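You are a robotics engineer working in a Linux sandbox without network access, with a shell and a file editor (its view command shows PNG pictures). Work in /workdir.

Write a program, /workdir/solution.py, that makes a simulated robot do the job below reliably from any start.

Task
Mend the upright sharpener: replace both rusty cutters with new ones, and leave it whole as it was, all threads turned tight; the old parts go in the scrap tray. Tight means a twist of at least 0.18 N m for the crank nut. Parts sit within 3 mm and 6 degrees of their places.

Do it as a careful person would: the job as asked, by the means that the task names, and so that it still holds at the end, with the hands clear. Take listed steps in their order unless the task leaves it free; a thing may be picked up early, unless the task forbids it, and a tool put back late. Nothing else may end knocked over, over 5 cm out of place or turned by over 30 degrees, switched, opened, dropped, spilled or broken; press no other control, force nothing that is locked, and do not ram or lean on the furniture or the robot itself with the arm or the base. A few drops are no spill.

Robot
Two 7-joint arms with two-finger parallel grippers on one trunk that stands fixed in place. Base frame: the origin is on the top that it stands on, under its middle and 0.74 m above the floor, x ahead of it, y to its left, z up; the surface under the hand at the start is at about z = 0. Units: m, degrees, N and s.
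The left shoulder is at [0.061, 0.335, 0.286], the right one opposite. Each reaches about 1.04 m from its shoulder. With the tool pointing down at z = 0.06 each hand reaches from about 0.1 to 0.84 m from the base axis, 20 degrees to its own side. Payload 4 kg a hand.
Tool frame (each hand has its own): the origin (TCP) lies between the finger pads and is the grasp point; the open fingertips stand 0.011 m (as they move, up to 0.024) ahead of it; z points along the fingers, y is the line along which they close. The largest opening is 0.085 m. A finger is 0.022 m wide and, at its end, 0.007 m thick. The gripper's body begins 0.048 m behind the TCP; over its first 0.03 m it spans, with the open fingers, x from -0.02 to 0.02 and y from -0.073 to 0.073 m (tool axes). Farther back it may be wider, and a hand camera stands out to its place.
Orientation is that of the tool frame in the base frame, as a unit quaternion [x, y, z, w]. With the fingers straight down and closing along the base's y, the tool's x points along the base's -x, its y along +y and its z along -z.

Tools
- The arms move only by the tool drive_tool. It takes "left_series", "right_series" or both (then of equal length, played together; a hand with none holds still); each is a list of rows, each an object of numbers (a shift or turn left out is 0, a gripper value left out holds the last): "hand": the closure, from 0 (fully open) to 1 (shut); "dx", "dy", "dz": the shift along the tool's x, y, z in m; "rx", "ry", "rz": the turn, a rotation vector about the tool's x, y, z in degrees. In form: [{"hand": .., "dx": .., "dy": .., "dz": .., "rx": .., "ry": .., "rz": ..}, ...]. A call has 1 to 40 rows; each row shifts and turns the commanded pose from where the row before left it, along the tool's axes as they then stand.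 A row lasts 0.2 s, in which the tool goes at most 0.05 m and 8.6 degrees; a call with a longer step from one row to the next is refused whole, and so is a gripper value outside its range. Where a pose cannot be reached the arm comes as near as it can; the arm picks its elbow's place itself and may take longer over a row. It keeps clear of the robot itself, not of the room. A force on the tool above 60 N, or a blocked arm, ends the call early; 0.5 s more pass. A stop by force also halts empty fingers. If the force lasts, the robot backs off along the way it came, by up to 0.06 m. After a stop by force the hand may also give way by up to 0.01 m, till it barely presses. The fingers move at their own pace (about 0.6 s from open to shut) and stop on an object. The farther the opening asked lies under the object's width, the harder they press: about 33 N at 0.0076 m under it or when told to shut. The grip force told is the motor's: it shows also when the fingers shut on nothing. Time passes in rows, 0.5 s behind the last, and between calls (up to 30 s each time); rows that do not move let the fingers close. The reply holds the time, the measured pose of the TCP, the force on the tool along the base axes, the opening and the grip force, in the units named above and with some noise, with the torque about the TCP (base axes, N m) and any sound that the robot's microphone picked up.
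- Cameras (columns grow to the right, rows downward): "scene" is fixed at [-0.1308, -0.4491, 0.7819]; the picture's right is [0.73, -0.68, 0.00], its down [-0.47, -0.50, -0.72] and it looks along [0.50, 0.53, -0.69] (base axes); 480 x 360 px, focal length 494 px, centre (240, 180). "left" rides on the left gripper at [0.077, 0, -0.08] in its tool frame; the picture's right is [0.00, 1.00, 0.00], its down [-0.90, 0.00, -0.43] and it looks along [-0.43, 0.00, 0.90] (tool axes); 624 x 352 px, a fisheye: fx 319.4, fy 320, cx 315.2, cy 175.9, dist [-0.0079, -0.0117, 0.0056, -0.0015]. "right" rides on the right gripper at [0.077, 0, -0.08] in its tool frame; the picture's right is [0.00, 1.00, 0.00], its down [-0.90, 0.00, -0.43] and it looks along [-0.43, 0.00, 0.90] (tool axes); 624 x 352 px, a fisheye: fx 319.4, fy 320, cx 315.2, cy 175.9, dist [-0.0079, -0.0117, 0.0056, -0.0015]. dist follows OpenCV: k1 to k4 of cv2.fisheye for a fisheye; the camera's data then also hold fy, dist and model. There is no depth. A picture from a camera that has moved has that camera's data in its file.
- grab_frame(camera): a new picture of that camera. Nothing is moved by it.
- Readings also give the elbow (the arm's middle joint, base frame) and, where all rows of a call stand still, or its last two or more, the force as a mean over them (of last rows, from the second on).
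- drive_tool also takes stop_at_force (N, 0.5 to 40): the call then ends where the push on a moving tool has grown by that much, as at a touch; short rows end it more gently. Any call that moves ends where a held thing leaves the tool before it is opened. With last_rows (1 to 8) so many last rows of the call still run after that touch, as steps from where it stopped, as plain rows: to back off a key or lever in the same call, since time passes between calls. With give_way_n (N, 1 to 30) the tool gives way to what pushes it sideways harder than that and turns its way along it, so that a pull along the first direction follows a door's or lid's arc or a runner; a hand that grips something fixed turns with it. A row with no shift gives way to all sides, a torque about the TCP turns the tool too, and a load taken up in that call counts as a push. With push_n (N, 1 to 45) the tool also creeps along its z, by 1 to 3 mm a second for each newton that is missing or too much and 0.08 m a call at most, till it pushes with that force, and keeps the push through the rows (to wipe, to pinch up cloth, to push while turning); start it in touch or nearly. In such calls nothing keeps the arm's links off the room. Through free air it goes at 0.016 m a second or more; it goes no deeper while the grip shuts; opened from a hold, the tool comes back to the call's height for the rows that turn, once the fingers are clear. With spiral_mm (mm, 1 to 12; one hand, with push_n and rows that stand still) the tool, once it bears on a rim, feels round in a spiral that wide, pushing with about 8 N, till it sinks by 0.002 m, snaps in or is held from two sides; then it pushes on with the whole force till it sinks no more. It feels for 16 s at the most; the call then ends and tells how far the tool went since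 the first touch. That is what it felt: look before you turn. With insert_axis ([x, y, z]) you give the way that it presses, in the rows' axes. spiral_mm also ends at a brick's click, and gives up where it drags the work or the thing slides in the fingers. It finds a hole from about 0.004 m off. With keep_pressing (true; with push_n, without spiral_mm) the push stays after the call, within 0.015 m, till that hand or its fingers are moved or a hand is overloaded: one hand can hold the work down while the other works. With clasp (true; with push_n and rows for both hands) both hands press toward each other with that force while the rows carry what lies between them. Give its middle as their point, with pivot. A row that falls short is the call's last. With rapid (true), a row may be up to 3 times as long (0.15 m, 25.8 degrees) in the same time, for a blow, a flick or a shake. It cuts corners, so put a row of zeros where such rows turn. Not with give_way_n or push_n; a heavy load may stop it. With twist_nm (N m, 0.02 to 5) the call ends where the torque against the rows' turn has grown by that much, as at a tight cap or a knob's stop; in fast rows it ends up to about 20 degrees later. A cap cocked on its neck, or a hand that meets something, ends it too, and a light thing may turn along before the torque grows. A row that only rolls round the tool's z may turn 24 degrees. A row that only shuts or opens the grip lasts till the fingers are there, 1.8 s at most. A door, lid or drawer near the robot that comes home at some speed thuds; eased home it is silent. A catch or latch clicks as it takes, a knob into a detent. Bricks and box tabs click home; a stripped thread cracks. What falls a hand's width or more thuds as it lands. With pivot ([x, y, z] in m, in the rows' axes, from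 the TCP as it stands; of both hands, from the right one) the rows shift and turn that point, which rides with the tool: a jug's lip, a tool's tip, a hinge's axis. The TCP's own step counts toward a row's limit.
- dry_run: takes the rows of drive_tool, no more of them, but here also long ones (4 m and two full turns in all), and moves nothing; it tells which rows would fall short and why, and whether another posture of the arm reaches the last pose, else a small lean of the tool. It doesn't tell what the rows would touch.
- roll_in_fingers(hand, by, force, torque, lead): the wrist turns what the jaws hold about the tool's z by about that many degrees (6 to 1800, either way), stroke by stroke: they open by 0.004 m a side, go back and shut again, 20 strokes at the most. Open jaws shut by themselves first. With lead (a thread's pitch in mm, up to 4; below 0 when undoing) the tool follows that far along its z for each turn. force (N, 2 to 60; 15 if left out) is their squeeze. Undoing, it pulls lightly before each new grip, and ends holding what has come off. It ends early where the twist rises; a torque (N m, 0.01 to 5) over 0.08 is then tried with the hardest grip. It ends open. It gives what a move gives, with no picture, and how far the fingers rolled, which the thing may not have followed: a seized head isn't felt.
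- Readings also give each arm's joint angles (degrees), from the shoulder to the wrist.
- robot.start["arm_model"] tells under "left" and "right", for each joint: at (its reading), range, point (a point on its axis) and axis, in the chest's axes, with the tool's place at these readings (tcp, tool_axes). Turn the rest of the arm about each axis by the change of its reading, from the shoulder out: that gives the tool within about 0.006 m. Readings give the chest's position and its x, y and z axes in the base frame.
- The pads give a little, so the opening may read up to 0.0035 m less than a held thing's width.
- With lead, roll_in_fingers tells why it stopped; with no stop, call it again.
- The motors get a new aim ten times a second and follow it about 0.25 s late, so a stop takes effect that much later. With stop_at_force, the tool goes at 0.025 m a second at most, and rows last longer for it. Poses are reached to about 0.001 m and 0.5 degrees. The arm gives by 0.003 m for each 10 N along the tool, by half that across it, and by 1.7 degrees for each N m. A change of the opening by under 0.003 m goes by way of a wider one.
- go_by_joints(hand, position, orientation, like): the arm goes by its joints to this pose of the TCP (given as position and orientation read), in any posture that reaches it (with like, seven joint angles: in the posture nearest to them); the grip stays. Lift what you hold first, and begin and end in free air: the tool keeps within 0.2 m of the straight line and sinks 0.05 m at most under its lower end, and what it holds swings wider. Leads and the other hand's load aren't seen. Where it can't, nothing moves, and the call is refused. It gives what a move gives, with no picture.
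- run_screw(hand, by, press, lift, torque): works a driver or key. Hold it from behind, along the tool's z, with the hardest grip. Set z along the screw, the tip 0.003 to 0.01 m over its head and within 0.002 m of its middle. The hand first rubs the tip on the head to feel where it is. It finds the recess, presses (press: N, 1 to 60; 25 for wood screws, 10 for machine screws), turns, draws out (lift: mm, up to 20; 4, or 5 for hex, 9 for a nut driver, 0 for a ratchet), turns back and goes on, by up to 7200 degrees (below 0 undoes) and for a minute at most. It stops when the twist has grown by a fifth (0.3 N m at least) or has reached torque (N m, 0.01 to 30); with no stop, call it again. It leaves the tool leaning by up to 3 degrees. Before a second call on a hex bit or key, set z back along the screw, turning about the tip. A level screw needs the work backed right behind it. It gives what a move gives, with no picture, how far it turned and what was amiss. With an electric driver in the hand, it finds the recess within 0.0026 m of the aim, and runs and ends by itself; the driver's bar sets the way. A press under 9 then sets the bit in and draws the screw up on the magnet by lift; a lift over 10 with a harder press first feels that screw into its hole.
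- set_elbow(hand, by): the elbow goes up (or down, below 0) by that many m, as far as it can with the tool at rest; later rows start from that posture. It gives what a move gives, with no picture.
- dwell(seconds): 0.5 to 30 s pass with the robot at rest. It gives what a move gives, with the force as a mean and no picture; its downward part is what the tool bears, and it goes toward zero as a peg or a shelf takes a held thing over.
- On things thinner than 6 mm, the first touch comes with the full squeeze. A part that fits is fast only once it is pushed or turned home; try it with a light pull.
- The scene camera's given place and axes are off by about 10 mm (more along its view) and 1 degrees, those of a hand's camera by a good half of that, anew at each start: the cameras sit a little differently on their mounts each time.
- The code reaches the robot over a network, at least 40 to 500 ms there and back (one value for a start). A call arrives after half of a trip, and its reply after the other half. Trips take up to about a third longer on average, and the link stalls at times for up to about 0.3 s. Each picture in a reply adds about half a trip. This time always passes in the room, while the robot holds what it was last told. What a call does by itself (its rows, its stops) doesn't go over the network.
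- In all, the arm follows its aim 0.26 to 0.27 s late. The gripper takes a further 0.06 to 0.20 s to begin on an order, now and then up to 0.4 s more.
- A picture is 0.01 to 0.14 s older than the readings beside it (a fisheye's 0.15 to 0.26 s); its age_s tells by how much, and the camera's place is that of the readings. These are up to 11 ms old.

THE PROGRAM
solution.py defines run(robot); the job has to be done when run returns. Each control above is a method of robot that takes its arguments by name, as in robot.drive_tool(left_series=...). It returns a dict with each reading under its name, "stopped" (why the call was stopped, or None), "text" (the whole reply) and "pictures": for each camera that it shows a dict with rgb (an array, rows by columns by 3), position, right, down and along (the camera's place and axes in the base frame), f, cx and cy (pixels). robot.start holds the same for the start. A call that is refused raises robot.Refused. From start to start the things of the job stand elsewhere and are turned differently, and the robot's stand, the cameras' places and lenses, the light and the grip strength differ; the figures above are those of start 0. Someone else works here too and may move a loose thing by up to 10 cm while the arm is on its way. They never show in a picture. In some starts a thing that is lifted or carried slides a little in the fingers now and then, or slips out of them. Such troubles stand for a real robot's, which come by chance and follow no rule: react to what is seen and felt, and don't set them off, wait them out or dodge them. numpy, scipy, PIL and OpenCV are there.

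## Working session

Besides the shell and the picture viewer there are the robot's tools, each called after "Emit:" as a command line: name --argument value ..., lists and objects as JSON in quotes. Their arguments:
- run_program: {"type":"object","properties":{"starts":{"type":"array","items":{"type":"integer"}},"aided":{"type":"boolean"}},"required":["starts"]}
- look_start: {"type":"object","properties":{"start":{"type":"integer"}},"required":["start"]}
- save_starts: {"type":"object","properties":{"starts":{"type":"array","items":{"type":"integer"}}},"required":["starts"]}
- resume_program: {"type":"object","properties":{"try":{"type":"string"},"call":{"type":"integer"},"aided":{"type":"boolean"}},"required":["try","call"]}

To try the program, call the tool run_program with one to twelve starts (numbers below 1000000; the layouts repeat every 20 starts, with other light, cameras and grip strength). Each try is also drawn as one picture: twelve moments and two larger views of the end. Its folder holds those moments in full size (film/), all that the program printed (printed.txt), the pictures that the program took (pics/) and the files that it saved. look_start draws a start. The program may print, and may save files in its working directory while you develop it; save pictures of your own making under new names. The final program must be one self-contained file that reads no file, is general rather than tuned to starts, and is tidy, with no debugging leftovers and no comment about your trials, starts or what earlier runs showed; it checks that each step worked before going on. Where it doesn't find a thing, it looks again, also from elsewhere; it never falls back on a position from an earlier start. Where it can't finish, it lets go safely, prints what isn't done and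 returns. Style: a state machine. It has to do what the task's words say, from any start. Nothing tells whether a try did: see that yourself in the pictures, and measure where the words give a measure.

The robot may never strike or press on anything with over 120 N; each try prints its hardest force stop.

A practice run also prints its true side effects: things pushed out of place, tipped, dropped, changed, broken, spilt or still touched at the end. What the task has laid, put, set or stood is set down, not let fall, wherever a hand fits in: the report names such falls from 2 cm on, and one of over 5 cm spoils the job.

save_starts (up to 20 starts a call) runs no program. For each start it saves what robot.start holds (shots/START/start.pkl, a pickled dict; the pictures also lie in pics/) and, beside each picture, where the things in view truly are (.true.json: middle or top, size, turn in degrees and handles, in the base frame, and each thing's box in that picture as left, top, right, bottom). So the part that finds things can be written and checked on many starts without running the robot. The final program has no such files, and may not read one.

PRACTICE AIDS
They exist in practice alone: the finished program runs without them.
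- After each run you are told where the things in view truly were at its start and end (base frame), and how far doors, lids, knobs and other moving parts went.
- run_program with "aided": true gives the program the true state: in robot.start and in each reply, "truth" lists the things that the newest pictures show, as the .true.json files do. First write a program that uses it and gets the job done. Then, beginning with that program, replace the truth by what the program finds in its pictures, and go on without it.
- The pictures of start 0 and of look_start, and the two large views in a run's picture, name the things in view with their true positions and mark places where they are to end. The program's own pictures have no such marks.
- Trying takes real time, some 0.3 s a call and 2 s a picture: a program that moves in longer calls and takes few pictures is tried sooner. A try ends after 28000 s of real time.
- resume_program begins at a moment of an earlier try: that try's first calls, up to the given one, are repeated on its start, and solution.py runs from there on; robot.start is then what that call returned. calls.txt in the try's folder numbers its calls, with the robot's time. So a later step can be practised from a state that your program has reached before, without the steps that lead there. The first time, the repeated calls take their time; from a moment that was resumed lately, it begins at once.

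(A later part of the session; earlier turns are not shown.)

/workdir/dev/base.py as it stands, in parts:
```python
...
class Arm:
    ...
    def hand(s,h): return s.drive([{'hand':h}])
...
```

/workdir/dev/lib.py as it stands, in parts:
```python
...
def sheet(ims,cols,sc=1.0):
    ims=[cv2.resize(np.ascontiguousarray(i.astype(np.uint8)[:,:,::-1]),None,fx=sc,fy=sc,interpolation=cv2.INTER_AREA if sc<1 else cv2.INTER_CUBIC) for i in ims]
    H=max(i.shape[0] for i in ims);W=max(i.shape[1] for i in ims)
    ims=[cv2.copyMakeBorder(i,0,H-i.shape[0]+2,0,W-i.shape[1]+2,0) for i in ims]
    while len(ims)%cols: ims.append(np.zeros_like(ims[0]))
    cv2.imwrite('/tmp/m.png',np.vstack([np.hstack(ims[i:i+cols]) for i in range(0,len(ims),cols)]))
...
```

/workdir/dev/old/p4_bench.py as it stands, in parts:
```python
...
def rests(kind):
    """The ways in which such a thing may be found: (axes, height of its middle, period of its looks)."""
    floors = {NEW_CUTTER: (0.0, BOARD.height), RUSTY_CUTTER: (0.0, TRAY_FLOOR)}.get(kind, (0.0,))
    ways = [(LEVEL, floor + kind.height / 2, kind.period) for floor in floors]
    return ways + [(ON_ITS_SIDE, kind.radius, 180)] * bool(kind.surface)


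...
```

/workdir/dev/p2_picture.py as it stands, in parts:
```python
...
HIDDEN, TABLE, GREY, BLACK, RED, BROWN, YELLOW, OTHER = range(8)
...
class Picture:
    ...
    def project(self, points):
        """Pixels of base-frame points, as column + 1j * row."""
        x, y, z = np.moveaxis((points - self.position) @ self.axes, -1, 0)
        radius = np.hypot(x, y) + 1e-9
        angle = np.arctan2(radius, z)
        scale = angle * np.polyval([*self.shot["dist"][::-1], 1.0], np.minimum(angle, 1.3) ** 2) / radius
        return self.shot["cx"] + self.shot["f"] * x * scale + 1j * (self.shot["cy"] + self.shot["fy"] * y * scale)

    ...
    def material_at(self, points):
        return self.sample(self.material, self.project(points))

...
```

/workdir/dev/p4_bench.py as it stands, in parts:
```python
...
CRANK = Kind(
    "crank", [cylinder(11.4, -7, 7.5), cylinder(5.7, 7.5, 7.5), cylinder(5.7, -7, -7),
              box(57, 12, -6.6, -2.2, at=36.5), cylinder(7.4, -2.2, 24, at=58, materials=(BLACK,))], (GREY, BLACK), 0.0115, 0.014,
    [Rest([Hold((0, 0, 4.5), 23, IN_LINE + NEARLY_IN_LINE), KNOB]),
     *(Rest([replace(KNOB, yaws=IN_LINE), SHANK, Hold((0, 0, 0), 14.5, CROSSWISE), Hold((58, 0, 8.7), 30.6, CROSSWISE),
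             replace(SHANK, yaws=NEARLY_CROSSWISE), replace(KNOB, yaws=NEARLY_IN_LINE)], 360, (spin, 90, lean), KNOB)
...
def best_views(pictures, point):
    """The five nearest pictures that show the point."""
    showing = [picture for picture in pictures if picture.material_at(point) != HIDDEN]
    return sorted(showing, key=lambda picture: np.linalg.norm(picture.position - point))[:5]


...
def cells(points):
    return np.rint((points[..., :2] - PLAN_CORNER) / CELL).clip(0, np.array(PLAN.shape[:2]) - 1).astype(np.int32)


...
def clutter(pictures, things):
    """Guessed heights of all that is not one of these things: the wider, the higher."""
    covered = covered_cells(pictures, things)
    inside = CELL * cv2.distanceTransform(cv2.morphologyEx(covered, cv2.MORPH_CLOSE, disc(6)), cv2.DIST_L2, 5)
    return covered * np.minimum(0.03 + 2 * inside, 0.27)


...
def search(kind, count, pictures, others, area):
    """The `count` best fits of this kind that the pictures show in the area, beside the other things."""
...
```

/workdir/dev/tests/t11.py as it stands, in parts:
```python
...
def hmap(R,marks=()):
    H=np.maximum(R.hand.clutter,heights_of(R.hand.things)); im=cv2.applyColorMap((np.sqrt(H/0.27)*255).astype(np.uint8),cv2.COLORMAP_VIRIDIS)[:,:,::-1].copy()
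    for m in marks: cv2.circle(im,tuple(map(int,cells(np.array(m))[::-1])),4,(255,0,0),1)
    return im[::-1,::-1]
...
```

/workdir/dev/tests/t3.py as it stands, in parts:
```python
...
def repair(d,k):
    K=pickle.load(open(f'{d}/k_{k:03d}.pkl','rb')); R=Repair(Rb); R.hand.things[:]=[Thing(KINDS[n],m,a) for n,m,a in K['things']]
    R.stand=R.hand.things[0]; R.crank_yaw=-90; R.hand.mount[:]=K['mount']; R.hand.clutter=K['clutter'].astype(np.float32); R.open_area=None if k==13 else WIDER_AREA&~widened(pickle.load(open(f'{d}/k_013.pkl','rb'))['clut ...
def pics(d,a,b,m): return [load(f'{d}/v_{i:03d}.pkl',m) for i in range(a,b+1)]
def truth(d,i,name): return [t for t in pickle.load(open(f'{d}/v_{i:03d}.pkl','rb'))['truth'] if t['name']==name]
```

```bash
cd /workdir/dev && cat hooks.py x3.py drops.py; cat /tmp/t3.py /tmp/t11.py ed.py ev.sh lg.sh
```

```text
# ==== DEV HOOKS
import pickle, time, traceback
_log=open('log.txt','w')
_calls=open('calls.pkl','wb')
def _w(*a): print(*a,file=_log,flush=True)
np.set_printoptions(precision=4,suppress=True,linewidth=250)
_NAMES=('crank nut','crank','bell housing','new cutter','rusty cutter','scrap tray','cutter board')
class _Spy:
    def __init__(s,r): s.r=r; s.start=r.start; s.Refused=r.Refused; s.n=0; s.np=0; s.last=r.start; s.truth=None
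    def __getattr__(s,name):
        f=getattr(s.r,name)
        def g(**k):
            l=f(**k); s.n+=1
            if name=='grab_frame':
                s.np+=1; pic=dict(l['pictures']['right']); pic.update(width=s.last['right_grip_width'],truth=l.get('truth'))
                if DEV.get('save'): pickle.dump(pic,open('v_%03d.pkl'%s.np,'wb'))
                s.truth=l.get('truth'); _w('  #%d picture %d'%(s.n,s.np)); return l
            pickle.dump((s.n,name,k,{a:b for a,b in l.items() if a!='pictures'}),_calls); _calls.flush()
            s.last=l; rows=k.get('right_series',[])
            ax=Rotation.from_quat(l['right_orientation']).as_matrix()
            extra=' | '.join(x for x in l['text'].split('\n') if not x.startswith(('left_','right_','chest','clock','stopped','truth')) and 'joints allow' not in x)
            _w('  #%d [%.0f]'%(s.n,l['clock']),'' if name=='drive_tool' else name,'%dr'%len(rows),{a:b for a,b in k.items() if a not in ('right_series','left_series','like','position','orientation')} or '',l['right_position'],'y%.1f p%.1f'%(bearing(ax[:,1])-90,math.degrees(math.asin(ax[2,0]))),'F',l['right_contact_force'],'Tz',l['right_wrist_torque'][2],'w',l['right_grip_width'],'J',[round(j) for j in l['right_joint angles']],(l['stopped'] or '')[:110],extra[:200])
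            return l
        return g
def _trace(cls,*names):
    for name in names:
        def wrap_(f,name=name):
            def g(self,*a,**k):
                if name!='seen_in_seat': _w('>',name,*[x.kind.name+' '+str(x.middle)+' y%.0f'%x.yaw+('' if x.upright else ' L') for x in a if isinstance(x,Thing)])
                try: r=f(self,*a,**k)
                except Trouble as e: _w('! TROUBLE in',name,e); raise
                if isinstance(r,(float,bool,np.bool_)): _w('<',name,round(float(r),4))
                if name=='take_stock': _w('  stock',*['\n     %s %s y%.0f %s %.2f'%(t.kind.name,t.middle,t.yaw,'r%d'%t.kind.rests.index(t.rest),t.score) for t in self.hand.things])
                if name=='seen_in_seat': _w('  seat',r.kind.name,'%.2f'%r.score,r.middle,'y%.1f'%r.yaw)
                if name=='hold': _w('  load',self.load.grip)
                if name in ('take_stock','release','hold','find_sharpener'):
                    R=_S['repair']; pickle.dump(dict(things=[(t.kind.name,t.middle,t.axes) for t in R.hand.things],mount=R.hand.mount,clutter=R.hand.clutter.astype(np.float16) if name=='take_stock' else None),open('k_%03d.pkl'%_S['spy'].np,'wb')) if name=='take_stock' else 0
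                return r
            return g
        setattr(cls,name,wrap_(getattr(cls,name)))
_trace(Repair,*[n for n,v in vars(Repair).items() if callable(v) and n not in ('__init__','run','seats','is_mounted','is_scrapped','known','mounted','free_seats','loose','wind_back','turn_nut','seated_load')])
_trace(Hand,'close_in','grasp','hold','release','set_down','touch','pick')
_refit=Hand.refit
def _r(self,thing,pictures,reach,swing=12):
    seen=thing.fitted(pictures,reach,swing); T=[t for t in (_S['spy'].truth or []) if t['name']==thing.kind.name and 'centre' in t]
    t=min(T,key=lambda t:flat_distance(t['centre'],seen.middle),default=None)
    _w('  fit',thing.kind.name,'%.2f'%seen.score,seen.middle,'y%.1f'%seen.yaw,'shift',np.round((seen.middle-thing.middle)[:2]*1000,1),*(('err',np.round((seen.middle-t['centre'])[:2]*1000,1),t['yaw'],t['tilt']) if t else ()))
    return _refit(self,thing,pictures,reach,swing)
Hand.refit=_r
_slant=slant
def slant(*a):
    v=_slant(*a); _w('  slant',a[2],round(v,2)); return v
_S={}
def run(robot):
    spy=_Spy(robot); R=Repair(spy); _S.update(spy=spy,repair=R); t0=time.time()
    try: R.run()
    except Exception: _w(traceback.format_exc()); print(traceback.format_exc()[-600:])
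    print('clock %.0f real %.0f calls %d troubles %d'%(spy.last['clock'],time.time()-t0,spy.n,R.troubles))

# practice: take one kind of part off and on again and again, letting go of it on the way
_drive=Arm.drive
_D=dict(at=None,run=0,last=None)
def _dd(self,rows,**o):
    load=_S['repair'].hand.load
    if load and _D['at'] is not None and load.name==_D['name'] and 'push_n' not in o:
        if _D['last'] is not load.thing: _D.update(last=load.thing,run=0)
        for i,r in enumerate(rows):
            _D['run']+=np.linalg.norm([r.get(k,0) for k in ('dx','dy','dz')])
            down=(self.aim_axes@[r.get(k,0) for k in ('dx','dy','dz')])[2]<-0.001
            if _D['run']>_D['at'] or (down and o):
                _D['at']=None; rows=list(rows[:i+3]); rows[i]=dict(rows[i],hand=closure(load.grip.width+0.012)); o.pop('stop_at_force',None)
                if down and len(rows)<=i+3: rows=[dict(hand=closure(load.grip.width+0.012))]
                _w('PRACTICE DROP',load.name,'row',i); _drive(self,rows); _drive(self,[{},{},{}]); r=_drive(self,[{'hand':1.0}]); self.adopt_reading(); _D['fell']=True; return r
    return _drive(self,rows,**o)
Arm.drive=_dd
def run(robot):
    spy=_Spy(robot); R=Repair(spy); _S.update(spy=spy,repair=R); t0=time.time()
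    key=int(1e4*abs(robot.start['right_position'][0])); rng=np.random.default_rng(key+DEV.get('seed',0))
    H={State.FIND_SHARPENER:R.find_sharpener,State.REMOVE_NUT:R.remove_nut,State.REMOVE_CRANK:R.remove_crank,State.REMOVE_BELL:R.remove_bell,State.SCRAP_CUTTERS:R.scrap_cutters,State.FIT_CUTTERS:R.fit_cutters,State.FIT_BELL:R.fit_bell,State.FIT_CRANK:R.fit_crank,State.FIT_NUT:R.fit_nut}
    def step(f,name=None):
        _D.update(at=rng.uniform(0.03,0.33) if name else None,name=name); notes=[]; c=spy.last['clock']; n0=spy.n; fell=''
        for k in range(7):
            try:
                if k:
                    R.interrupted=State.FIT_NUT; R.recover()
                    if name and not fell: fell=' '.join('(%.2f,%.2f,%.3f) r%d %.2f'%(*t.middle,t.kind.rests.index(t.rest),t.score) for t in R.hand.things if t.kind.name==name and (not R.is_mounted(t) or 'cutter' not in name))
                f(); ok=True; break
            except (Trouble,robot.Refused) as e: notes.append(str(e)[4:60]); R.troubles+=1; ok=False
        if name or notes: print('ok' if ok else 'FAILED',name,'#%d'%n0,'%.0fs'%(spy.last['clock']-c),fell,list(dict.fromkeys(n for n in notes if 'slipped' not in n)) or '',len(notes))
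        if not ok: raise StopIteration
    def unfit():
        for c in R.mounted(NEW_CUTTER): R.unmount(c,usual_grip(c,bearing(R.stand.middle-c.middle)-c.yaw,-LEAN)); R.park()
    def fit1():
        if not R.mounted(NEW_CUTTER): R.mount(R.seats(NEW_CUTTER)[0],entry=0.030)
    def scrap1():
        if sum(map(R.is_scrapped,R.known(RUSTY_CUTTER)))<2: R.scrap_cutters()
    R.run_down=lambda *a:None; R.tighten=lambda:None
    try:
        step(R.find_sharpener); part=DEV['parts'][key%len(DEV['parts'])] if 'by' not in DEV else DEV['by'](R)
        more=lambda:spy.last['clock']<DEV.get('until',1900)
        if part=='nut':
            while more(): step(R.remove_nut,NUT.name); step(R.fit_nut,NUT.name)
        step(R.remove_nut) if more() else 0
        if part=='crank':
            while more(): step(R.remove_crank,CRANK.name); step(R.fit_crank,CRANK.name)
        step(R.remove_crank) if more() else 0
        if part=='bell':
            while more(): step(R.remove_bell,BELL.name); step(R.fit_bell,BELL.name)
        if part=='cutter':
            step(R.remove_bell); step(scrap1,RUSTY_CUTTER.name)
            while more(): step(fit1,NEW_CUTTER.name); step(unfit,NEW_CUTTER.name)
    except StopIteration: pass
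    except Exception: _w(traceback.format_exc()); print(traceback.format_exc()[-600:])
    print('clock %.0f real %.0f'%(spy.last['clock'],time.time()-t0))

# practice drops: let go of the load in mid-travel
MAX_TROUBLES=DEV.get('troubles',7)
_drive=Arm.drive
_D=dict(rng=None,carry=0,last=None)
def _dd(self,rows,**o):
    R=_S['repair']; load=R.hand.load
    if _D['rng'] is None:
        _D['rng']=np.random.default_rng(int(1e4*abs(self.robot.start['right_position'][0]))+DEV.get('seed',0))
        _D['which']=set(_D['rng'].choice(DEV.get('among',11),DEV.get('drops',3),replace=False)); _w('drops at carries',_D['which'])
    if load and not o and len(rows)>=4 and max(abs(r.get('dx',0))+abs(r.get('dy',0)) for r in rows)>0.004 and _D['last'] is not load.thing:
        _D['last']=load.thing; _D['carry']+=1
        if _D['carry']-1 in _D['which']:
            i=int(_D['rng'].integers(0,len(rows)-2)); rows=list(rows); rows[i]=dict(rows[i],hand=closure(load.grip.width+0.012))
            _w('PRACTICE DROP',load.name,'row',i,'of',len(rows)); _drive(self,rows); return _drive(self,[{'hand':1.0}])
    return _drive(self,rows,**o)
Arm.drive=_dd
exec(open('/workdir/dev/lib.py').read())
KINDS={k.name:k for k in (NEW_CUTTER,RUSTY_CUTTER,NUT,CRANK,BELL,TRAY,BOARD,STAND)}
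st=pickle.load(open('/workdir/shots/0/start.pkl','rb'))
class Rb: start=st
def repair(d,k):
    K=pickle.load(open(f'{d}/k_{k:03d}.pkl','rb')); R=Repair(Rb); R.hand.things[:]=[Thing(KINDS[n],m,a) for n,m,a in K['things']]
    R.stand=R.hand.things[0]; R.crank_yaw=-90; R.hand.mount[:]=K['mount']; R.hand.clutter=K['clutter'].astype(np.float32); R.open_area=None if k==13 else WIDER_AREA&~widened(pickle.load(open(f'{d}/k_013.pkl','rb'))['clutter']>0.04,0.012); return R
def pics(d,a,b,m): return [load(f'{d}/v_{i:03d}.pkl',m) for i in range(a,b+1)]
def truth(d,i,name): return [t for t in pickle.load(open(f'{d}/v_{i:03d}.pkl','rb'))['truth'] if t['name']==name]
exec(open('/tmp/t3.py').read())
def why(R,thing,grips):
    room=R.hand.room(thing)
    for g,c in grips:
        pts=hand_points(g.opening); pose=g.on(thing); over=pose.lifted_to(R.hand.travel_level(pts,pose.axes))
        P=pose.position+pts@pose.axes.T; gaps=room.clearance(P[:,None]); i=gaps.argmin()
        print('y%4d p%4d z%.3f strain %.2f %.2f gap %.1f at tool'%(g.yaw,g.pitch,pose.position[2],R.arm.strain(pose.position,pose.axes),R.arm.strain(over.position,over.axes),1000*gaps[i]),np.round(pts[i]*1000),'base',np.round(P[i],3))
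def hmap(R,marks=()):
    H=np.maximum(R.hand.clutter,heights_of(R.hand.things)); im=cv2.applyColorMap((np.sqrt(H/0.27)*255).astype(np.uint8),cv2.COLORMAP_VIRIDIS)[:,:,::-1].copy()
    for m in marks: cv2.circle(im,tuple(map(int,cells(np.array(m))[::-1])),4,(255,0,0),1)
    return im[::-1,::-1]
if __name__=='__main__':
    d='/workdir/runs/021_start13'; k=sorted(int(f[-7:-4]) for f in glob.glob(d+'/k_*'))[-1]; R=repair(d,k)
    c=[t for t in R.known(NEW_CUTTER) if not t.upright][0]; c.axes=turn('z',180)@c.axes
    g=usual_grip(c); print(g); L=Load(c.moved(np.zeros(3),0),g).rolled_over(); print(L.grip,L.thing.axes,L.thing.depth,L.thing.yaw)
    pose=L.grip.at(np.array([0,0,L.thing.depth]),0); print((pose.position+hand_points(L.grip.opening)@pose.axes.T)[:,2].min(),(pose.position+L.points()@pose.axes.T)[:,2].min())
def sub(path, old, new, count=1):
    s=open(path).read(); assert old in s,(path,old[:60]); open(path,'w').write(s.replace(old,new,count))
def between(path, a, b, new):
    s=open(path).read(); i=s.index(a); k=s.index(b,i) if b else len(s); open(path,'w').write(s[:i]+new+s[k:])
#!/bin/bash
# ev.sh RUN_startS : main events
grep -E "^drops|PRACTICE|TROUBLE in (hold|grasp|pick|close_in|set_down|touch|release|mount|unmount|scrap|roll_over|park|let_go|confirm|fetch|unscrew|swing|start_thr|run_down|tighten|inspect)|leant|thud|crack|^     .* r[1-9]|^> (roll_over|pick|set_down|unmount)|slant" /workdir/runs/$1/log.txt | awk '!/TROUBLE/{t=0} /TROUBLE/{if(t++)next} {print}' | sed 's/ J \[[^]]*\]//; s/  */ /g' | cut -c1-${2:-150}
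#!/bin/bash
# lg.sh RUN_startS 'from pattern' N
grep -v picture /workdir/runs/$1/log.txt | sed 's/ J \[[^]]*\]//; s/stopped in row/@/; s/(right hand): the force on the tool changed by as much as was asked;.*/TOUCH/; s/(right hand): the torque grew by the amount asked;.*/TWIST/; s/stop_at_force/saf/' | awk "/$2/{f=1} f" | cut -c1-${4:-170} | head -$3
```

```bash
cd /workdir/dev && cat lib.py mont.py tr.py; for s in 17 8 11 1 5; do d=/workdir/runs/028_start$s; echo == $s; cat $d/printed.txt | tail -8; ls $d/k_* | tr '\n' ' ' | sed 's#/workdir/runs/028_start[0-9]*/##g'; echo; grep -n -E "PRACTICE|^> (recover|take_stock)|picture [0-9]+" $d/log.txt | tail -60 | awk '{printf "%s ", $0} END{print ""}' | sed 's/  */ /g; s/[0-9]*: #[0-9]* picture//g' | cut -c1-700; done
```

```text
import glob,os,sys,pickle,time
exec(''.join(open('/workdir/dev/'+f).read()+'\n' for f in ['p0_head.py','p1_arm.py','p2_picture.py','p3_shapes.py','p4_bench.py','p5_hand.py','p6_job.py'] if os.path.exists('/workdir/dev/'+f)))
np.set_printoptions(precision=4,suppress=True,linewidth=200)
SETS=sorted(glob.glob('/workdir/runs/014_start*')+glob.glob('/workdir/runs/015_start*'),key=lambda d:int(d.split('start')[1]))
def load(f,mount=None):
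    v=pickle.load(open(f,'rb')); p=Picture(v,v['width'],np.zeros(6) if mount is None else mount); p.name=os.path.basename(f)[2:-4]; return p
def loadset(d,pat,mount): return [load(f,mount) for f in sorted(glob.glob(f'{d}/v_{pat}.pkl'))]
def truths(d,name):
    return list({tuple(t['centre']):t for t in pickle.load(open(d+'/truth.pkl','rb')) if t['name']==name and 'centre' in t}.values())
PAL=np.array([[0,0,90],[120,160,120],[255,255,255],[0,0,0],[255,0,0],[150,80,20],[255,255,0],[255,0,255]],np.uint8)
def sheet(ims,cols,sc=1.0):
    ims=[cv2.resize(np.ascontiguousarray(i.astype(np.uint8)[:,:,::-1]),None,fx=sc,fy=sc,interpolation=cv2.INTER_AREA if sc<1 else cv2.INTER_CUBIC) for i in ims]
    H=max(i.shape[0] for i in ims);W=max(i.shape[1] for i in ims)
    ims=[cv2.copyMakeBorder(i,0,H-i.shape[0]+2,0,W-i.shape[1]+2,0) for i in ims]
    while len(ims)%cols: ims.append(np.zeros_like(ims[0]))
    cv2.imwrite('/tmp/m.png',np.vstack([np.hstack(ims[i:i+cols]) for i in range(0,len(ims),cols)]))
def overlay(p,shape,origin,axes,sc=3,half=None):
    pts,_=outline(shape,axes.T@(p.position-origin),500); px=p.project(origin+pts@axes.T)
    c=px.mean(); half=half or int(max(np.abs(px-c).max()+12,30))
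    M=np.array([[sc,0,-sc*(c.real-half)],[0,sc,-sc*(c.imag-half)]])
    im=cv2.warpAffine(np.clip(255*(p.rgb/255)**0.75,0,255).astype(np.uint8),M,(int(2*half*sc),)*2,flags=cv2.INTER_CUBIC)
    for q in px[::2]:
        u=M@[q.real,q.imag,1]; cv2.circle(im,(int(round(u[0])),int(round(u[1]))),0,(0,255,255),-1)
    return im
def plot(x,y,c=None,size=(420,380),label=''):
    x,y=np.asarray(x,float),np.asarray(y,float); W,H=size; im=np.full((H,W,3),255,np.uint8)
    c=np.zeros(len(x)) if c is None else np.asarray(c,float); col=cv2.applyColorMap((255*(c-c.min())/(np.ptp(c)+1e-9)).astype(np.uint8)[:,None],cv2.COLORMAP_JET)[:,0,::-1]
    u=lambda v:45+(W-55)*(v-x.min())/(np.ptp(x)+1e-9); w=lambda v:H-22-(H-45)*(v-y.min())/(np.ptp(y)+1e-9)
    for t in np.linspace(0,1,6):
        a,b=x.min()+t*np.ptp(x),y.min()+t*np.ptp(y)
        cv2.line(im,(int(u(a)),20),(int(u(a)),H-20),(225,)*3); cv2.line(im,(45,int(w(b))),(W-8,int(w(b))),(225,)*3)
        cv2.putText(im,'%.3g'%a,(int(u(a))-18,H-6),0,.38,(0,0,0)); cv2.putText(im,'%.3g'%b,(1,int(w(b))+4),0,.38,(0,0,0))
    for a,b,k in zip(x,y,col): cv2.circle(im,(int(u(a)),int(w(b))),1,tuple(map(int,k)),-1)
    cv2.putText(im,label+' c %.3g..%.3g'%(c.min(),c.max()),(48,13),0,.42,(0,0,0)); return im
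import sys,pickle,cv2,numpy as np,glob,os
def load(f):
    if f.endswith('.pkl'): return pickle.load(open(f,'rb'))['rgb'][:,:,::-1].copy()
    return cv2.imread(f)
if __name__=='__main__':
    cols=int(sys.argv[1]); sc=float(sys.argv[2]); fs=sys.argv[3:]
    crop=None
    if ',' in fs[0]: crop=[int(x) for x in fs[0].split(',')]; fs=fs[1:]
    ims=[]
    for f in fs:
        im=load(f)
        if crop: im=im[crop[1]:crop[3],crop[0]:crop[2]]
        im=cv2.resize(im,None,fx=sc,fy=sc,interpolation=cv2.INTER_CUBIC)
        cv2.putText(im,os.path.basename(f)[:-4],(4,16),0,0.5,(0,255,0),1); ims.append(im)
    H=max(i.shape[0] for i in ims);W=max(i.shape[1] for i in ims)
    ims=[cv2.copyMakeBorder(i,0,H-i.shape[0],0,W-i.shape[1],0) for i in ims]
    while len(ims)%cols: ims.append(np.zeros_like(ims[0]))
    cv2.imwrite('/tmp/m.png',np.vstack([np.hstack(ims[i:i+cols]) for i in range(0,len(ims),cols)]))
import pickle,sys
def calls(d):
    f=open('/workdir/runs/%s/calls.pkl'%d,'rb')
    while True:
        try: yield pickle.load(f)
        except EOFError: return
if __name__=='__main__':
    d=sys.argv[1]; names=sys.argv[2:]; seen=set()
    for n,name,k,l in calls(d):
        for t in l.get('truth') or []:
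            if t['name'] in names:
                v=(t['name'],tuple(t.get('centre') or t.get('top')),t.get('yaw'),t.get('tilt'))
                if v not in seen: print(n,*v,'hand',l['right_position']); seen.add(v)
== 17
ok crank nut #42 309s (0.41,-0.05,0.007) r0 0.79  1
ok crank nut #155 193s (0.41,-0.06,0.007) r0 0.74  1
ok crank nut #255 173s (0.21,-0.05,0.007) r0 0.34  1
ok crank nut #344 285s (0.19,-0.04,0.007) r0 0.77  1
ok crank nut #480 129s   1
FAILED crank nut #544 472s  ['rank nut was found'] 7
clock 1644 real 2002
k_013.pkl k_026.pkl k_031.pkl k_046.pkl k_051.pkl k_066.pkl k_076.pkl k_092.pkl k_102.pkl k_120.pkl k_133.pkl k_146.pkl k_159.pkl k_172.pkl k_185.pkl k_198.pkl 
986:> recover  147  148  149  150  151  152  153  154  155  156  157  158  159 1032:> take_stock 1050:> recover  160  161  162  163  164  165  166  167  168  169  170  171  172 1096:> take_stock 1114:> recover  173  174  175  176  177  178  179  180  181  182  183  184  185 1160:> take_stock 1178:> recover  186  187  188  189  190  191  192  193  194  195  196  197  198 1224:> take_stock 
== 8
ok crank #101 122s   1
FAILED crank #155 813s  ['rank was found'] 7
clock 1237 real 1727
k_013.pkl k_027.pkl k_029.pkl k_042.pkl k_044.pkl k_057.pkl k_059.pkl k_072.pkl k_074.pkl k_087.pkl k_089.pkl k_102.pkl k_104.pkl k_117.pkl k_119.pkl 
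 71  72 450:> take_stock  73  74 470:> take_stock 488:> recover  75  76  77  78  79  80  81  82  83  84  85  86  87 534:> take_stock  88  89 554:> take_stock 572:> recover  90  91  92  93  94  95  96  97  98  99  100  101  102 618:> take_stock  103  104 638:> take_stock 656:> recover  105  106  107  108  109  110  111  112  113  114  115  116  117 702:> take_stock  118  119 722:> take_stock 
== 11
ok None #42 301s   1
ok crank #151 179s   1
FAILED crank #232 864s  ['rank was found'] 7
clock 1413 real 2221
k_013.pkl k_026.pkl k_031.pkl k_044.pkl k_054.pkl k_067.pkl k_072.pkl k_085.pkl k_090.pkl k_103.pkl k_108.pkl k_121.pkl k_126.pkl k_139.pkl k_144.pkl k_157.pkl k_162.pkl 
 111  112  113  114  115  116  117  118  119  120  121 680:> take_stock  122  123  124  125  126 709:> take_stock 728:> recover  127  128  129  130  131  132  133  134  135  136  137  138  139 774:> take_stock  140  141  142  143  144 803:> take_stock 822:> recover  145  146  147  148  149  150  151  152  153  154  155  156  157 868:> take_stock  158  159  160  161  162 897:> take_stock 
== 1
ok bell housing #113 118s   1
FAILED bell housing #180 404s  ['ell housing was found'] 7
clock 819 real 1056
k_013.pkl k_028.pkl k_046.pkl k_059.pkl k_072.pkl k_085.pkl k_098.pkl k_111.pkl 
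394:> recover  60  61  62  63  64  65  66  67  68  69  70  71  72 440:> take_stock 458:> recover  73  74  75  76  77  78  79  80  81  82  83  84  85 504:> take_stock 522:> recover  86  87  88  89  90  91  92  93  94  95  96  97  98 568:> take_stock 586:> recover  99  100  101  102  103  104  105  106  107  108  109  110  111 632:> take_stock 
== 5
ok bell housing #111 194s (0.28,0.03,0.068) r0 1.00  1
ok bell housing #204 149s (0.40,-0.23,0.034) r0 0.62  1
ok bell housing #291 196s (0.36,0.07,0.033) r1 0.47  1
FAILED bell housing #388 529s  ['ell housing was found'] 7
clock 1364 real 1868
k_013.pkl k_028.pkl k_033.pkl k_054.pkl k_059.pkl k_074.pkl k_084.pkl k_104.pkl k_117.pkl k_130.pkl k_135.pkl k_148.pkl k_161.pkl k_174.pkl 
 123  124  125  126  127  128  129  130 804:> take_stock  131  132  133  134  135 833:> take_stock 852:> recover  136  137  138  139  140  141  142  143  144  145  146  147  148 898:> take_stock 916:> recover  149  150  151  152  153  154  155  156  157  158  159  160  161 962:> take_stock 980:> recover  162  163  164  165  166  167  168  169  170  171  172  173  174 1026:> take_stock 
```

```bash
cat > /tmp/t24.py <<'E'
exec(open('/tmp/t11.py').read().split("if __name__")[0])
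def crop(p,pt,half=45,sc=2):
    c=p.project(np.array(pt)); M=np.array([[sc,0,-sc*(c.real-half)],[0,sc,-sc*(c.imag-half)]])
    im=cv2.warpAffine(np.clip(255*(p.rgb/255)**0.75,0,255).astype(np.uint8),M,(2*half*sc,)*2,flags=cv2.INTER_CUBIC)
    cv2.circle(im,(half*sc,half*sc),2,(0,255,255),-1); cv2.putText(im,p.name,(2,12),0,.4,(0,255,0)); return im
def where(d,a,b,name):
    for i in range(b,a-1,-1):
        T=[t for t in truth(d,i,name) if 'centre' in t]
        if T: return T[0]
if __name__=='__main__':
    d='/workdir/runs/'+sys.argv[1]; k=int(sys.argv[2]); name=sys.argv[3]; R=repair(d,k); P=pics(d,k-12,k,R.hand.mount)
    t=where(d,k-12,k,name); print({a:t[a] for a in t if a!='box'} if t else None); pt=t['centre'] if t else eval(sys.argv[4])
    print('open',R.open_area[tuple(cells(np.array(pt)))],'clutter',R.hand.clutter[tuple(cells(np.array(pt)))])
    for th in R.hand.things: print(th.kind.name,th.middle)
    ims=[crop(p,pt) for p in P if p.material_at(np.array(pt))!=HIDDEN]
    h=hmap(R,[pt]).copy(); h[~R.open_area[::-1,::-1]]//=2
    sheet(ims,6); top=cv2.imread('/tmp/m.png'); h=cv2.resize(h[:,:,::-1],None,fx=1.3,fy=1.3)
    W=max(top.shape[1],h.shape[1]); cv2.imwrite(sys.argv[5] if len(sys.argv)>5 else '/tmp/m.png',np.vstack([cv2.copyMakeBorder(i,0,0,0,W-i.shape[1],0) for i in (top,h)]))
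E
cd /tmp && python3 t24.py 028_start17 133 "crank nut" "(0.607,-0.05,0.007)"
```

```text
{'name': 'crank nut', 'centre': [0.607, -0.05, 0.008], 'size': [0.032, 0.032, 0.015], 'yaw': 92.0, 'tilt': 0, 'foot_top_z': [0.0, 0.015]}
open True clutter 0.072021484
sharpener [ 0.3305 -0.1697  0.    ]
rusty cutter [ 0.3306 -0.1872  0.061 ]
rusty cutter [ 0.3305 -0.1522  0.061 ]
bell housing [ 0.3305 -0.1697  0.068 ]
crank [ 0.3305 -0.1697  0.109 ]
scrap tray [ 0.219  -0.1834  0.014 ]
new cutter [0.3422 0.0315 0.021 ]
new cutter [0.2686 0.0257 0.0083]
cutter board [0.2003 0.0375 0.006 ]
```

View /tmp/m.png

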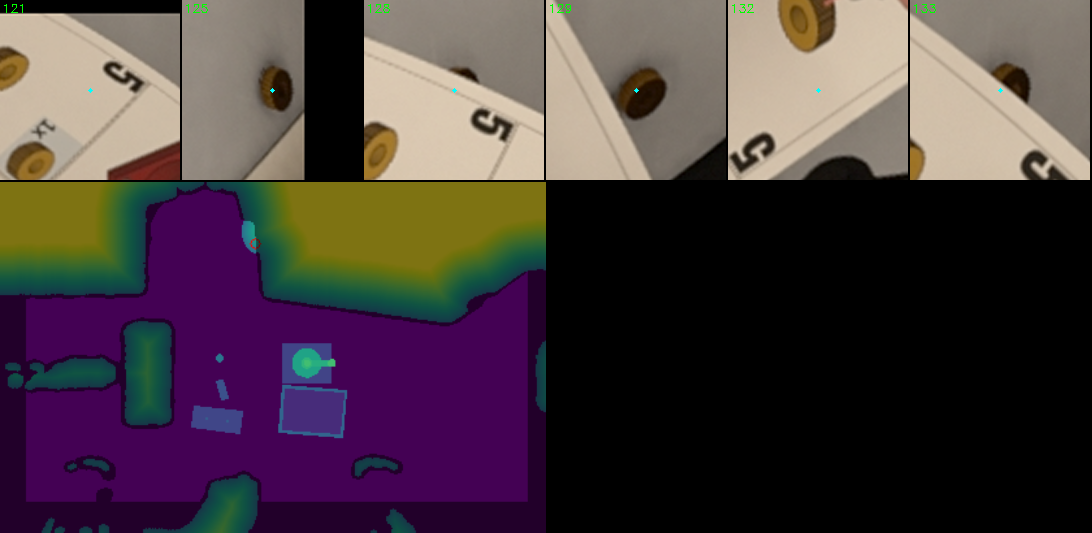

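```bash
cd /tmp && python3 t24.py 028_start8 42 "crank" "(0.236,-0.313,0.025)" /tmp/a1.png; python3 t24.py 028_start11 85 "crank" "(0.19,0.075,0.011)" /tmp/a2.png; python3 t24.py 028_start1 46 "bell housing" "(-0.014,0.197,0.033)" /tmp/a3.png;  python3 t24.py 028_start5 104 "bell housing" "(0.428,0.059,0.033)" /tmp/a4.png
```

```text
{'name': 'crank', 'centre': [0.236, -0.313, 0.025], 'size': [0.078, 0.023, 0.031], 'yaw': 47.0, 'tilt': 95, 'foot_top_z': [-0.006, 0.056]}
open True clutter 0.0
sharpener [ 0.3295 -0.1705  0.    ]
rusty cutter [ 0.3295 -0.188   0.061 ]
rusty cutter [ 0.3295 -0.153   0.061 ]
bell housing [ 0.3295 -0.1705  0.068 ]
scrap tray [ 0.269  -0.4203  0.014 ]
cutter board [ 0.2693 -0.0008  0.006 ]
new cutter [ 0.3397 -0.2738  0.021 ]
new cutter [0.318  0.0959 0.021 ]
crank nut [ 0.3843 -0.0117  0.0075]
crank [ 0.2162 -0.3417  0.0114]
{'name': 'crank', 'centre': [0.19, 0.075, 0.011], 'size': [0.078, 0.023, 0.031], 'yaw': -61.0, 'tilt': 127, 'foot_top_z': [-0.011, 0.033]}
open True clutter 0.0
sharpener [ 0.2798 -0.0697  0.    ]
rusty cutter [ 0.2798 -0.0872  0.061 ]
rusty cutter [ 0.2798 -0.0522  0.061 ]
bell housing [ 0.2798 -0.0697  0.068 ]
scrap tray [ 0.2207 -0.3159  0.014 ]
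new cutter [0.2705 0.1198 0.021 ]
new cutter [0.3468 0.0859 0.021 ]
cutter board [0.2247 0.1186 0.006 ]
crank nut [ 0.3891 -0.2408  0.018 ]
{'name': 'bell housing', 'centre': [-0.014, 0.197, 0.034], 'size': [0.066, 0.066, 0.068], 'yaw': -112.0, 'tilt': 0, 'foot_top_z': [0.0, 0.068]}
open False clutter 0.11401367
sharpener [ 0.3306 -0.0199  0.    ]
rusty cutter [ 0.3305 -0.0374  0.061 ]
rusty cutter [ 0.3306 -0.0024  0.061 ]
scrap tray [ 0.2717 -0.2656  0.014 ]
cutter board [0.3944 0.1738 0.006 ]
new cutter [ 0.3528 -0.1395  0.021 ]
new cutter [0.3442 0.1733 0.0083]
crank nut [0.2063 0.024  0.0075]
crank [0.2535 0.1085 0.007 ]
{'name': 'bell housing', 'centre': [0.428, 0.059, 0.033], 'size': [0.066, 0.066, 0.068], 'yaw': -173.0, 'tilt': 90, 'foot_top_z': [-0.013, 0.079]}
open True clutter 0.0960083
sharpener [0.2799 0.0298 0.    ]
rusty cutter [0.2799 0.0123 0.061 ]
rusty cutter [0.28   0.0473 0.061 ]
scrap tray [ 0.2207 -0.2157  0.014 ]
cutter board [0.2203 0.2007 0.006 ]
new cutter [0.1782 0.0772 0.021 ]
new cutter [0.3239 0.1632 0.021 ]
crank nut [ 0.3748 -0.1197  0.0075]
crank [0.1212 0.1442 0.007 ]
```

View /tmp/a1.png

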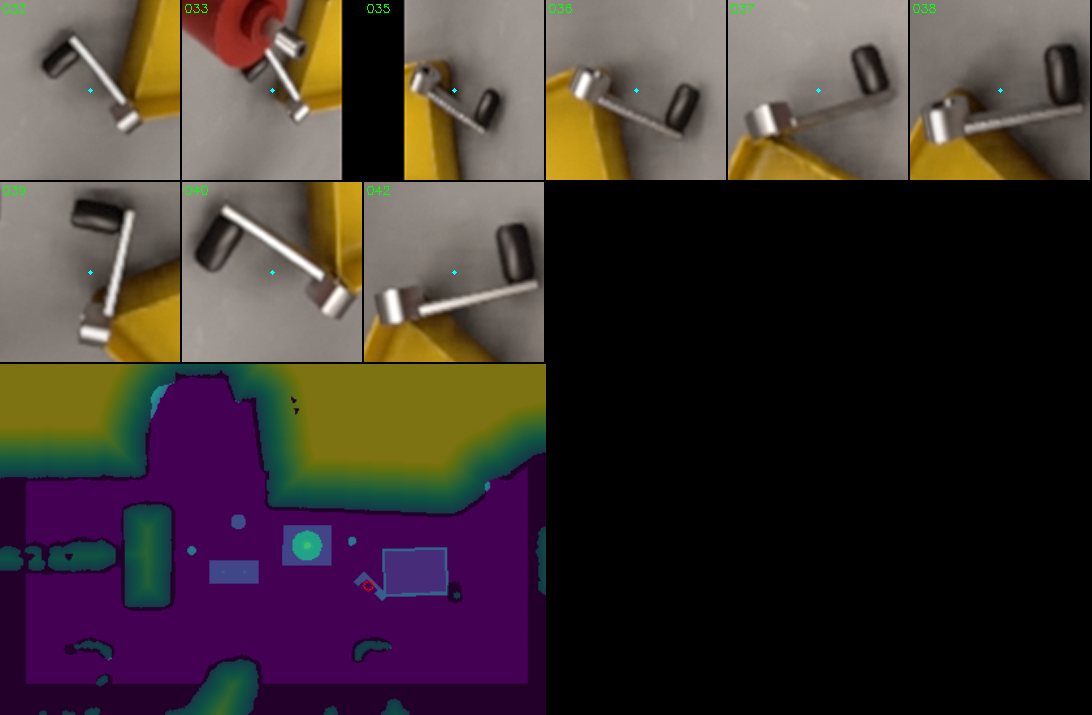

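View /tmp/a2.png

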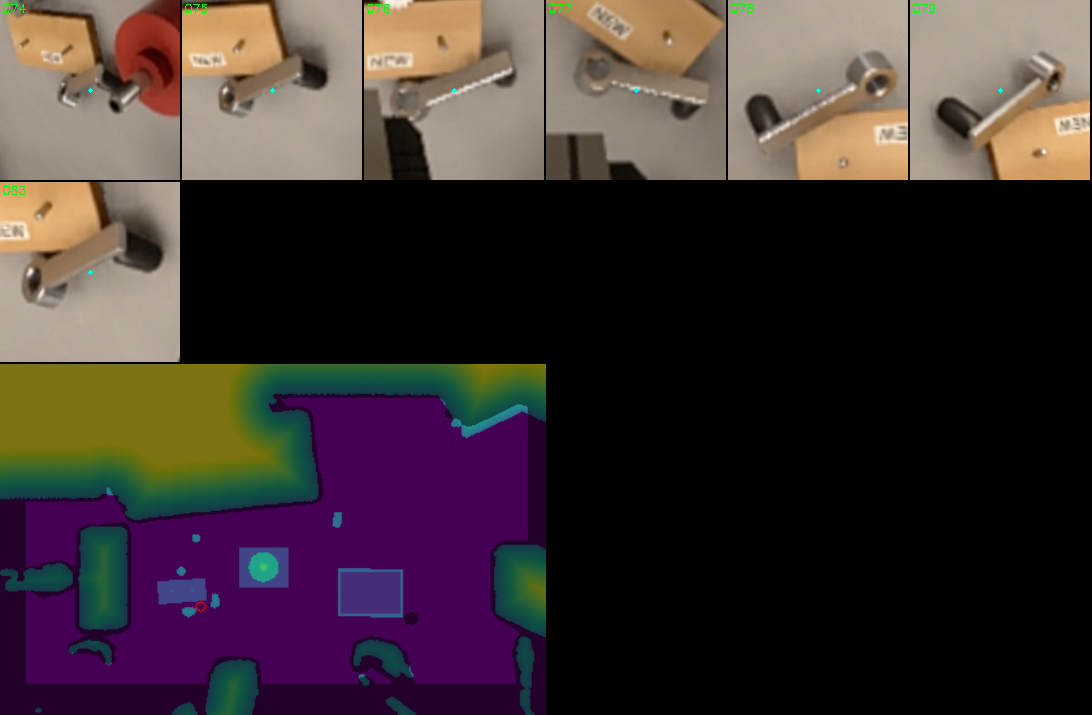

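View /tmp/a3.png

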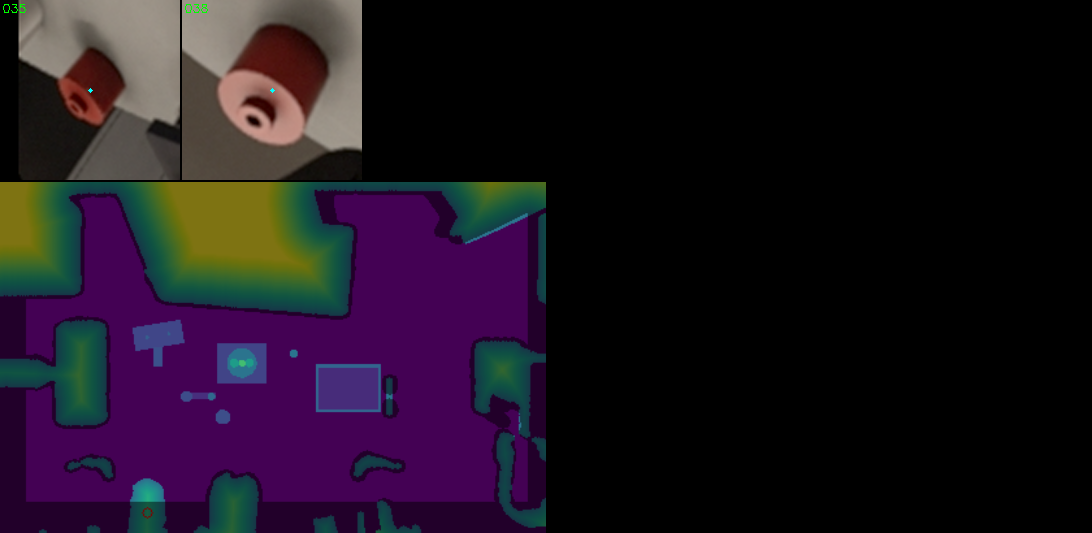

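View /tmp/a4.png

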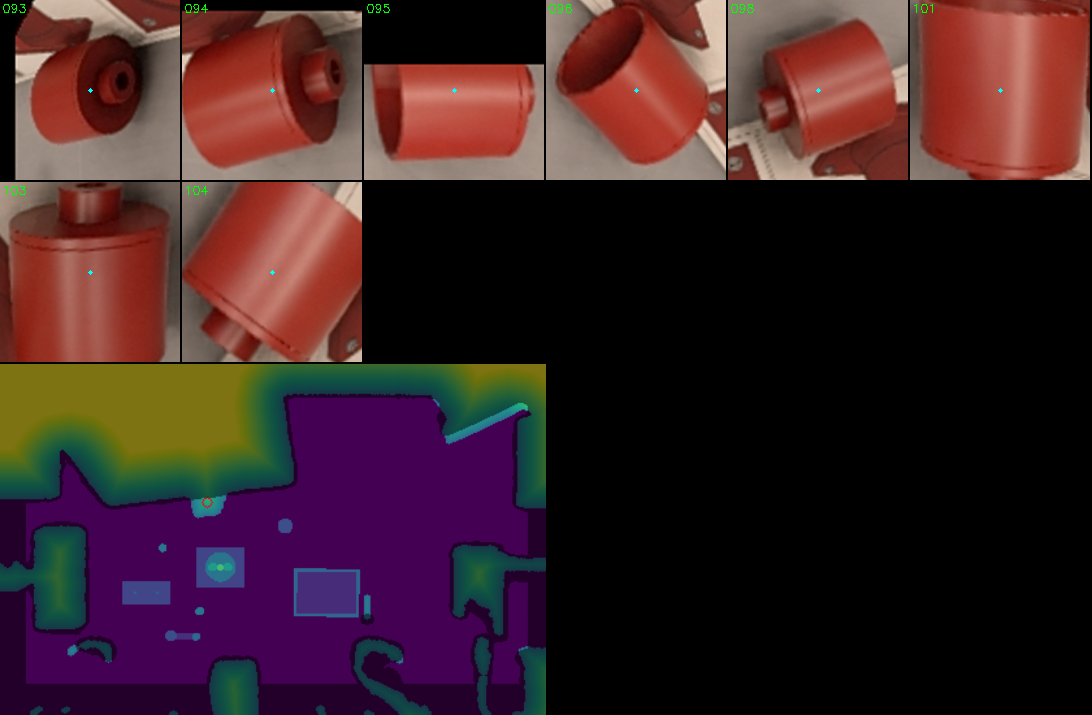

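```bash
cat > /tmp/t25.py <<'E'
exec(open('/tmp/t24.py').read().split("if __name__")[0])
ims=[]
for run,k in (('028_start8',42),('028_start11',85)):
    d='/workdir/runs/'+run; R=repair(d,k); P=pics(d,k-12,k,R.hand.mount); pt=np.array(where(d,k-12,k,'crank')['centre'])
    V=best_views(P,pt)
    ims+=[crop(p,pt,55) for p in V]
    for p in V:
        q=copy.copy(p); q.rgb=PAL[p.material].astype(np.float32); ims.append(crop(q,pt,55))
    others=[t for t in R.hand.things if t.kind is not CRANK]
    t0=time.time(); F=search(CRANK,3,P,others,R.open_area); print(time.time()-t0)
    for f in F: print(f.middle,f.yaw,CRANK.rests.index(f.rest),f.score)
sheet(ims,5)
E
cd /tmp && python3 t25.py; ls /workdir/runs | tr '\n' ' '
```

```text
002_start0 003_start0 004_start0 005_start0 006_start0 007_start0 008_start0 009_start0 010_start0 011_start1 011_start14 011_start2 011_start9 012_start1 012_start14 012_start2 012_start9 013_start9 014_start1 014_start6 014_start9 015_start0 015_start10 015_start11 015_start12 015_start14 015_start15 015_start17 015_start19 015_start8 016_start12 016_start8 017_start0 017_start1 017_start12 018_start0 018_start1 018_start12 019_start10 019_start14 019_start15 019_start16 019_start17 019_start2 019_start3 019_start5 019_start6 019_start7 019_start8 019_start9 020_start4 020_start5 021_start11 021_start13 021_start18 021_start19 022_start19 023_start14 023_start17 023_start2 023_start7 023_start8 023_start9 024_start14 024_start17 024_start8 024_start9 025_start14 025_start8 026_start34 026_start37 027_start17 027_start2 027_start8 027_start9 028_start1 028_start10 028_start11 028_start12 028_start17 028_start3 028_start5 028_start8 Traceback (most recent call last):
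  File "/tmp/t25.py", line 1, in <module>
    exec(open('/tmp/t24.py').read().split("if __name__")[0])
    ~~~~^^^^^^^^^^^^^^^^^^^^^^^^^^^^^^^^^^^^^^^^^^^^^^^^^^^^
  File "<string>", line 1
    exec(open('/tmp/t11.py').read().split("
                                          ^
SyntaxError: unterminated string literal (detected at line 1)
```

View /tmp/m.png

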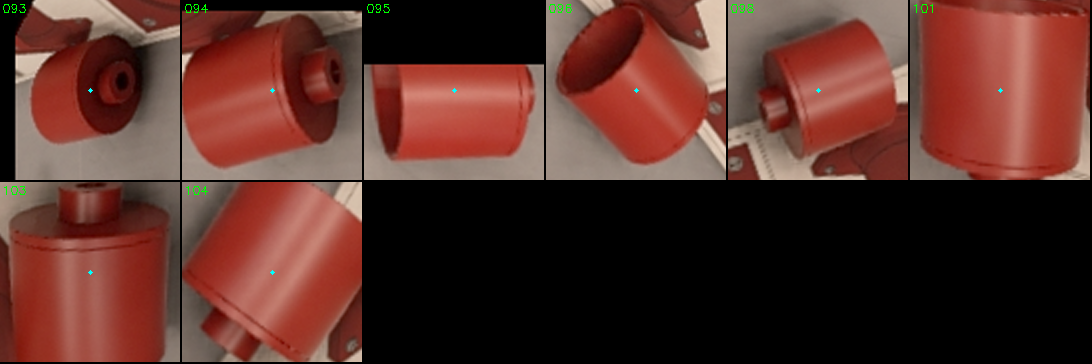

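```bash
cd /tmp && python3 - <<'E'
a=open('/tmp/t3.py').read(); b=open('/tmp/t11.py').read().split("if __name__")[0].split('\n',1)[1]; c=open('/tmp/t24.py').read().split('\n',1)[1].split("if __name__")[0]
open('/workdir/dev/tl.py','w').write(a+b+c)
E
sed -i "1s#.*#exec(open('/workdir/dev/tl.py').read())#" t25.py && rm -f m.png && python3 t25.py
```

```text
25.009584426879883
[ 0.2162 -0.3417  0.0114] 134.16666666666666 2 0.25445641159495025
[0.068  0.0129 0.0114] 175.41666666666666 1 0.12432589174823133
[ 0.0693 -0.0468  0.0114] -166.66666666666666 2 0.1049889497349515
26.647577047348022
[0.1825 0.1021 0.0127] -148.31760903408082 1 0.14302121925946026
[ 0.1971 -0.5927  0.0102] 150.41666666666669 3 0.111070503881721
[0.2048 0.046  0.0052] 100.45829024255713 0 0.10545094142366827
```

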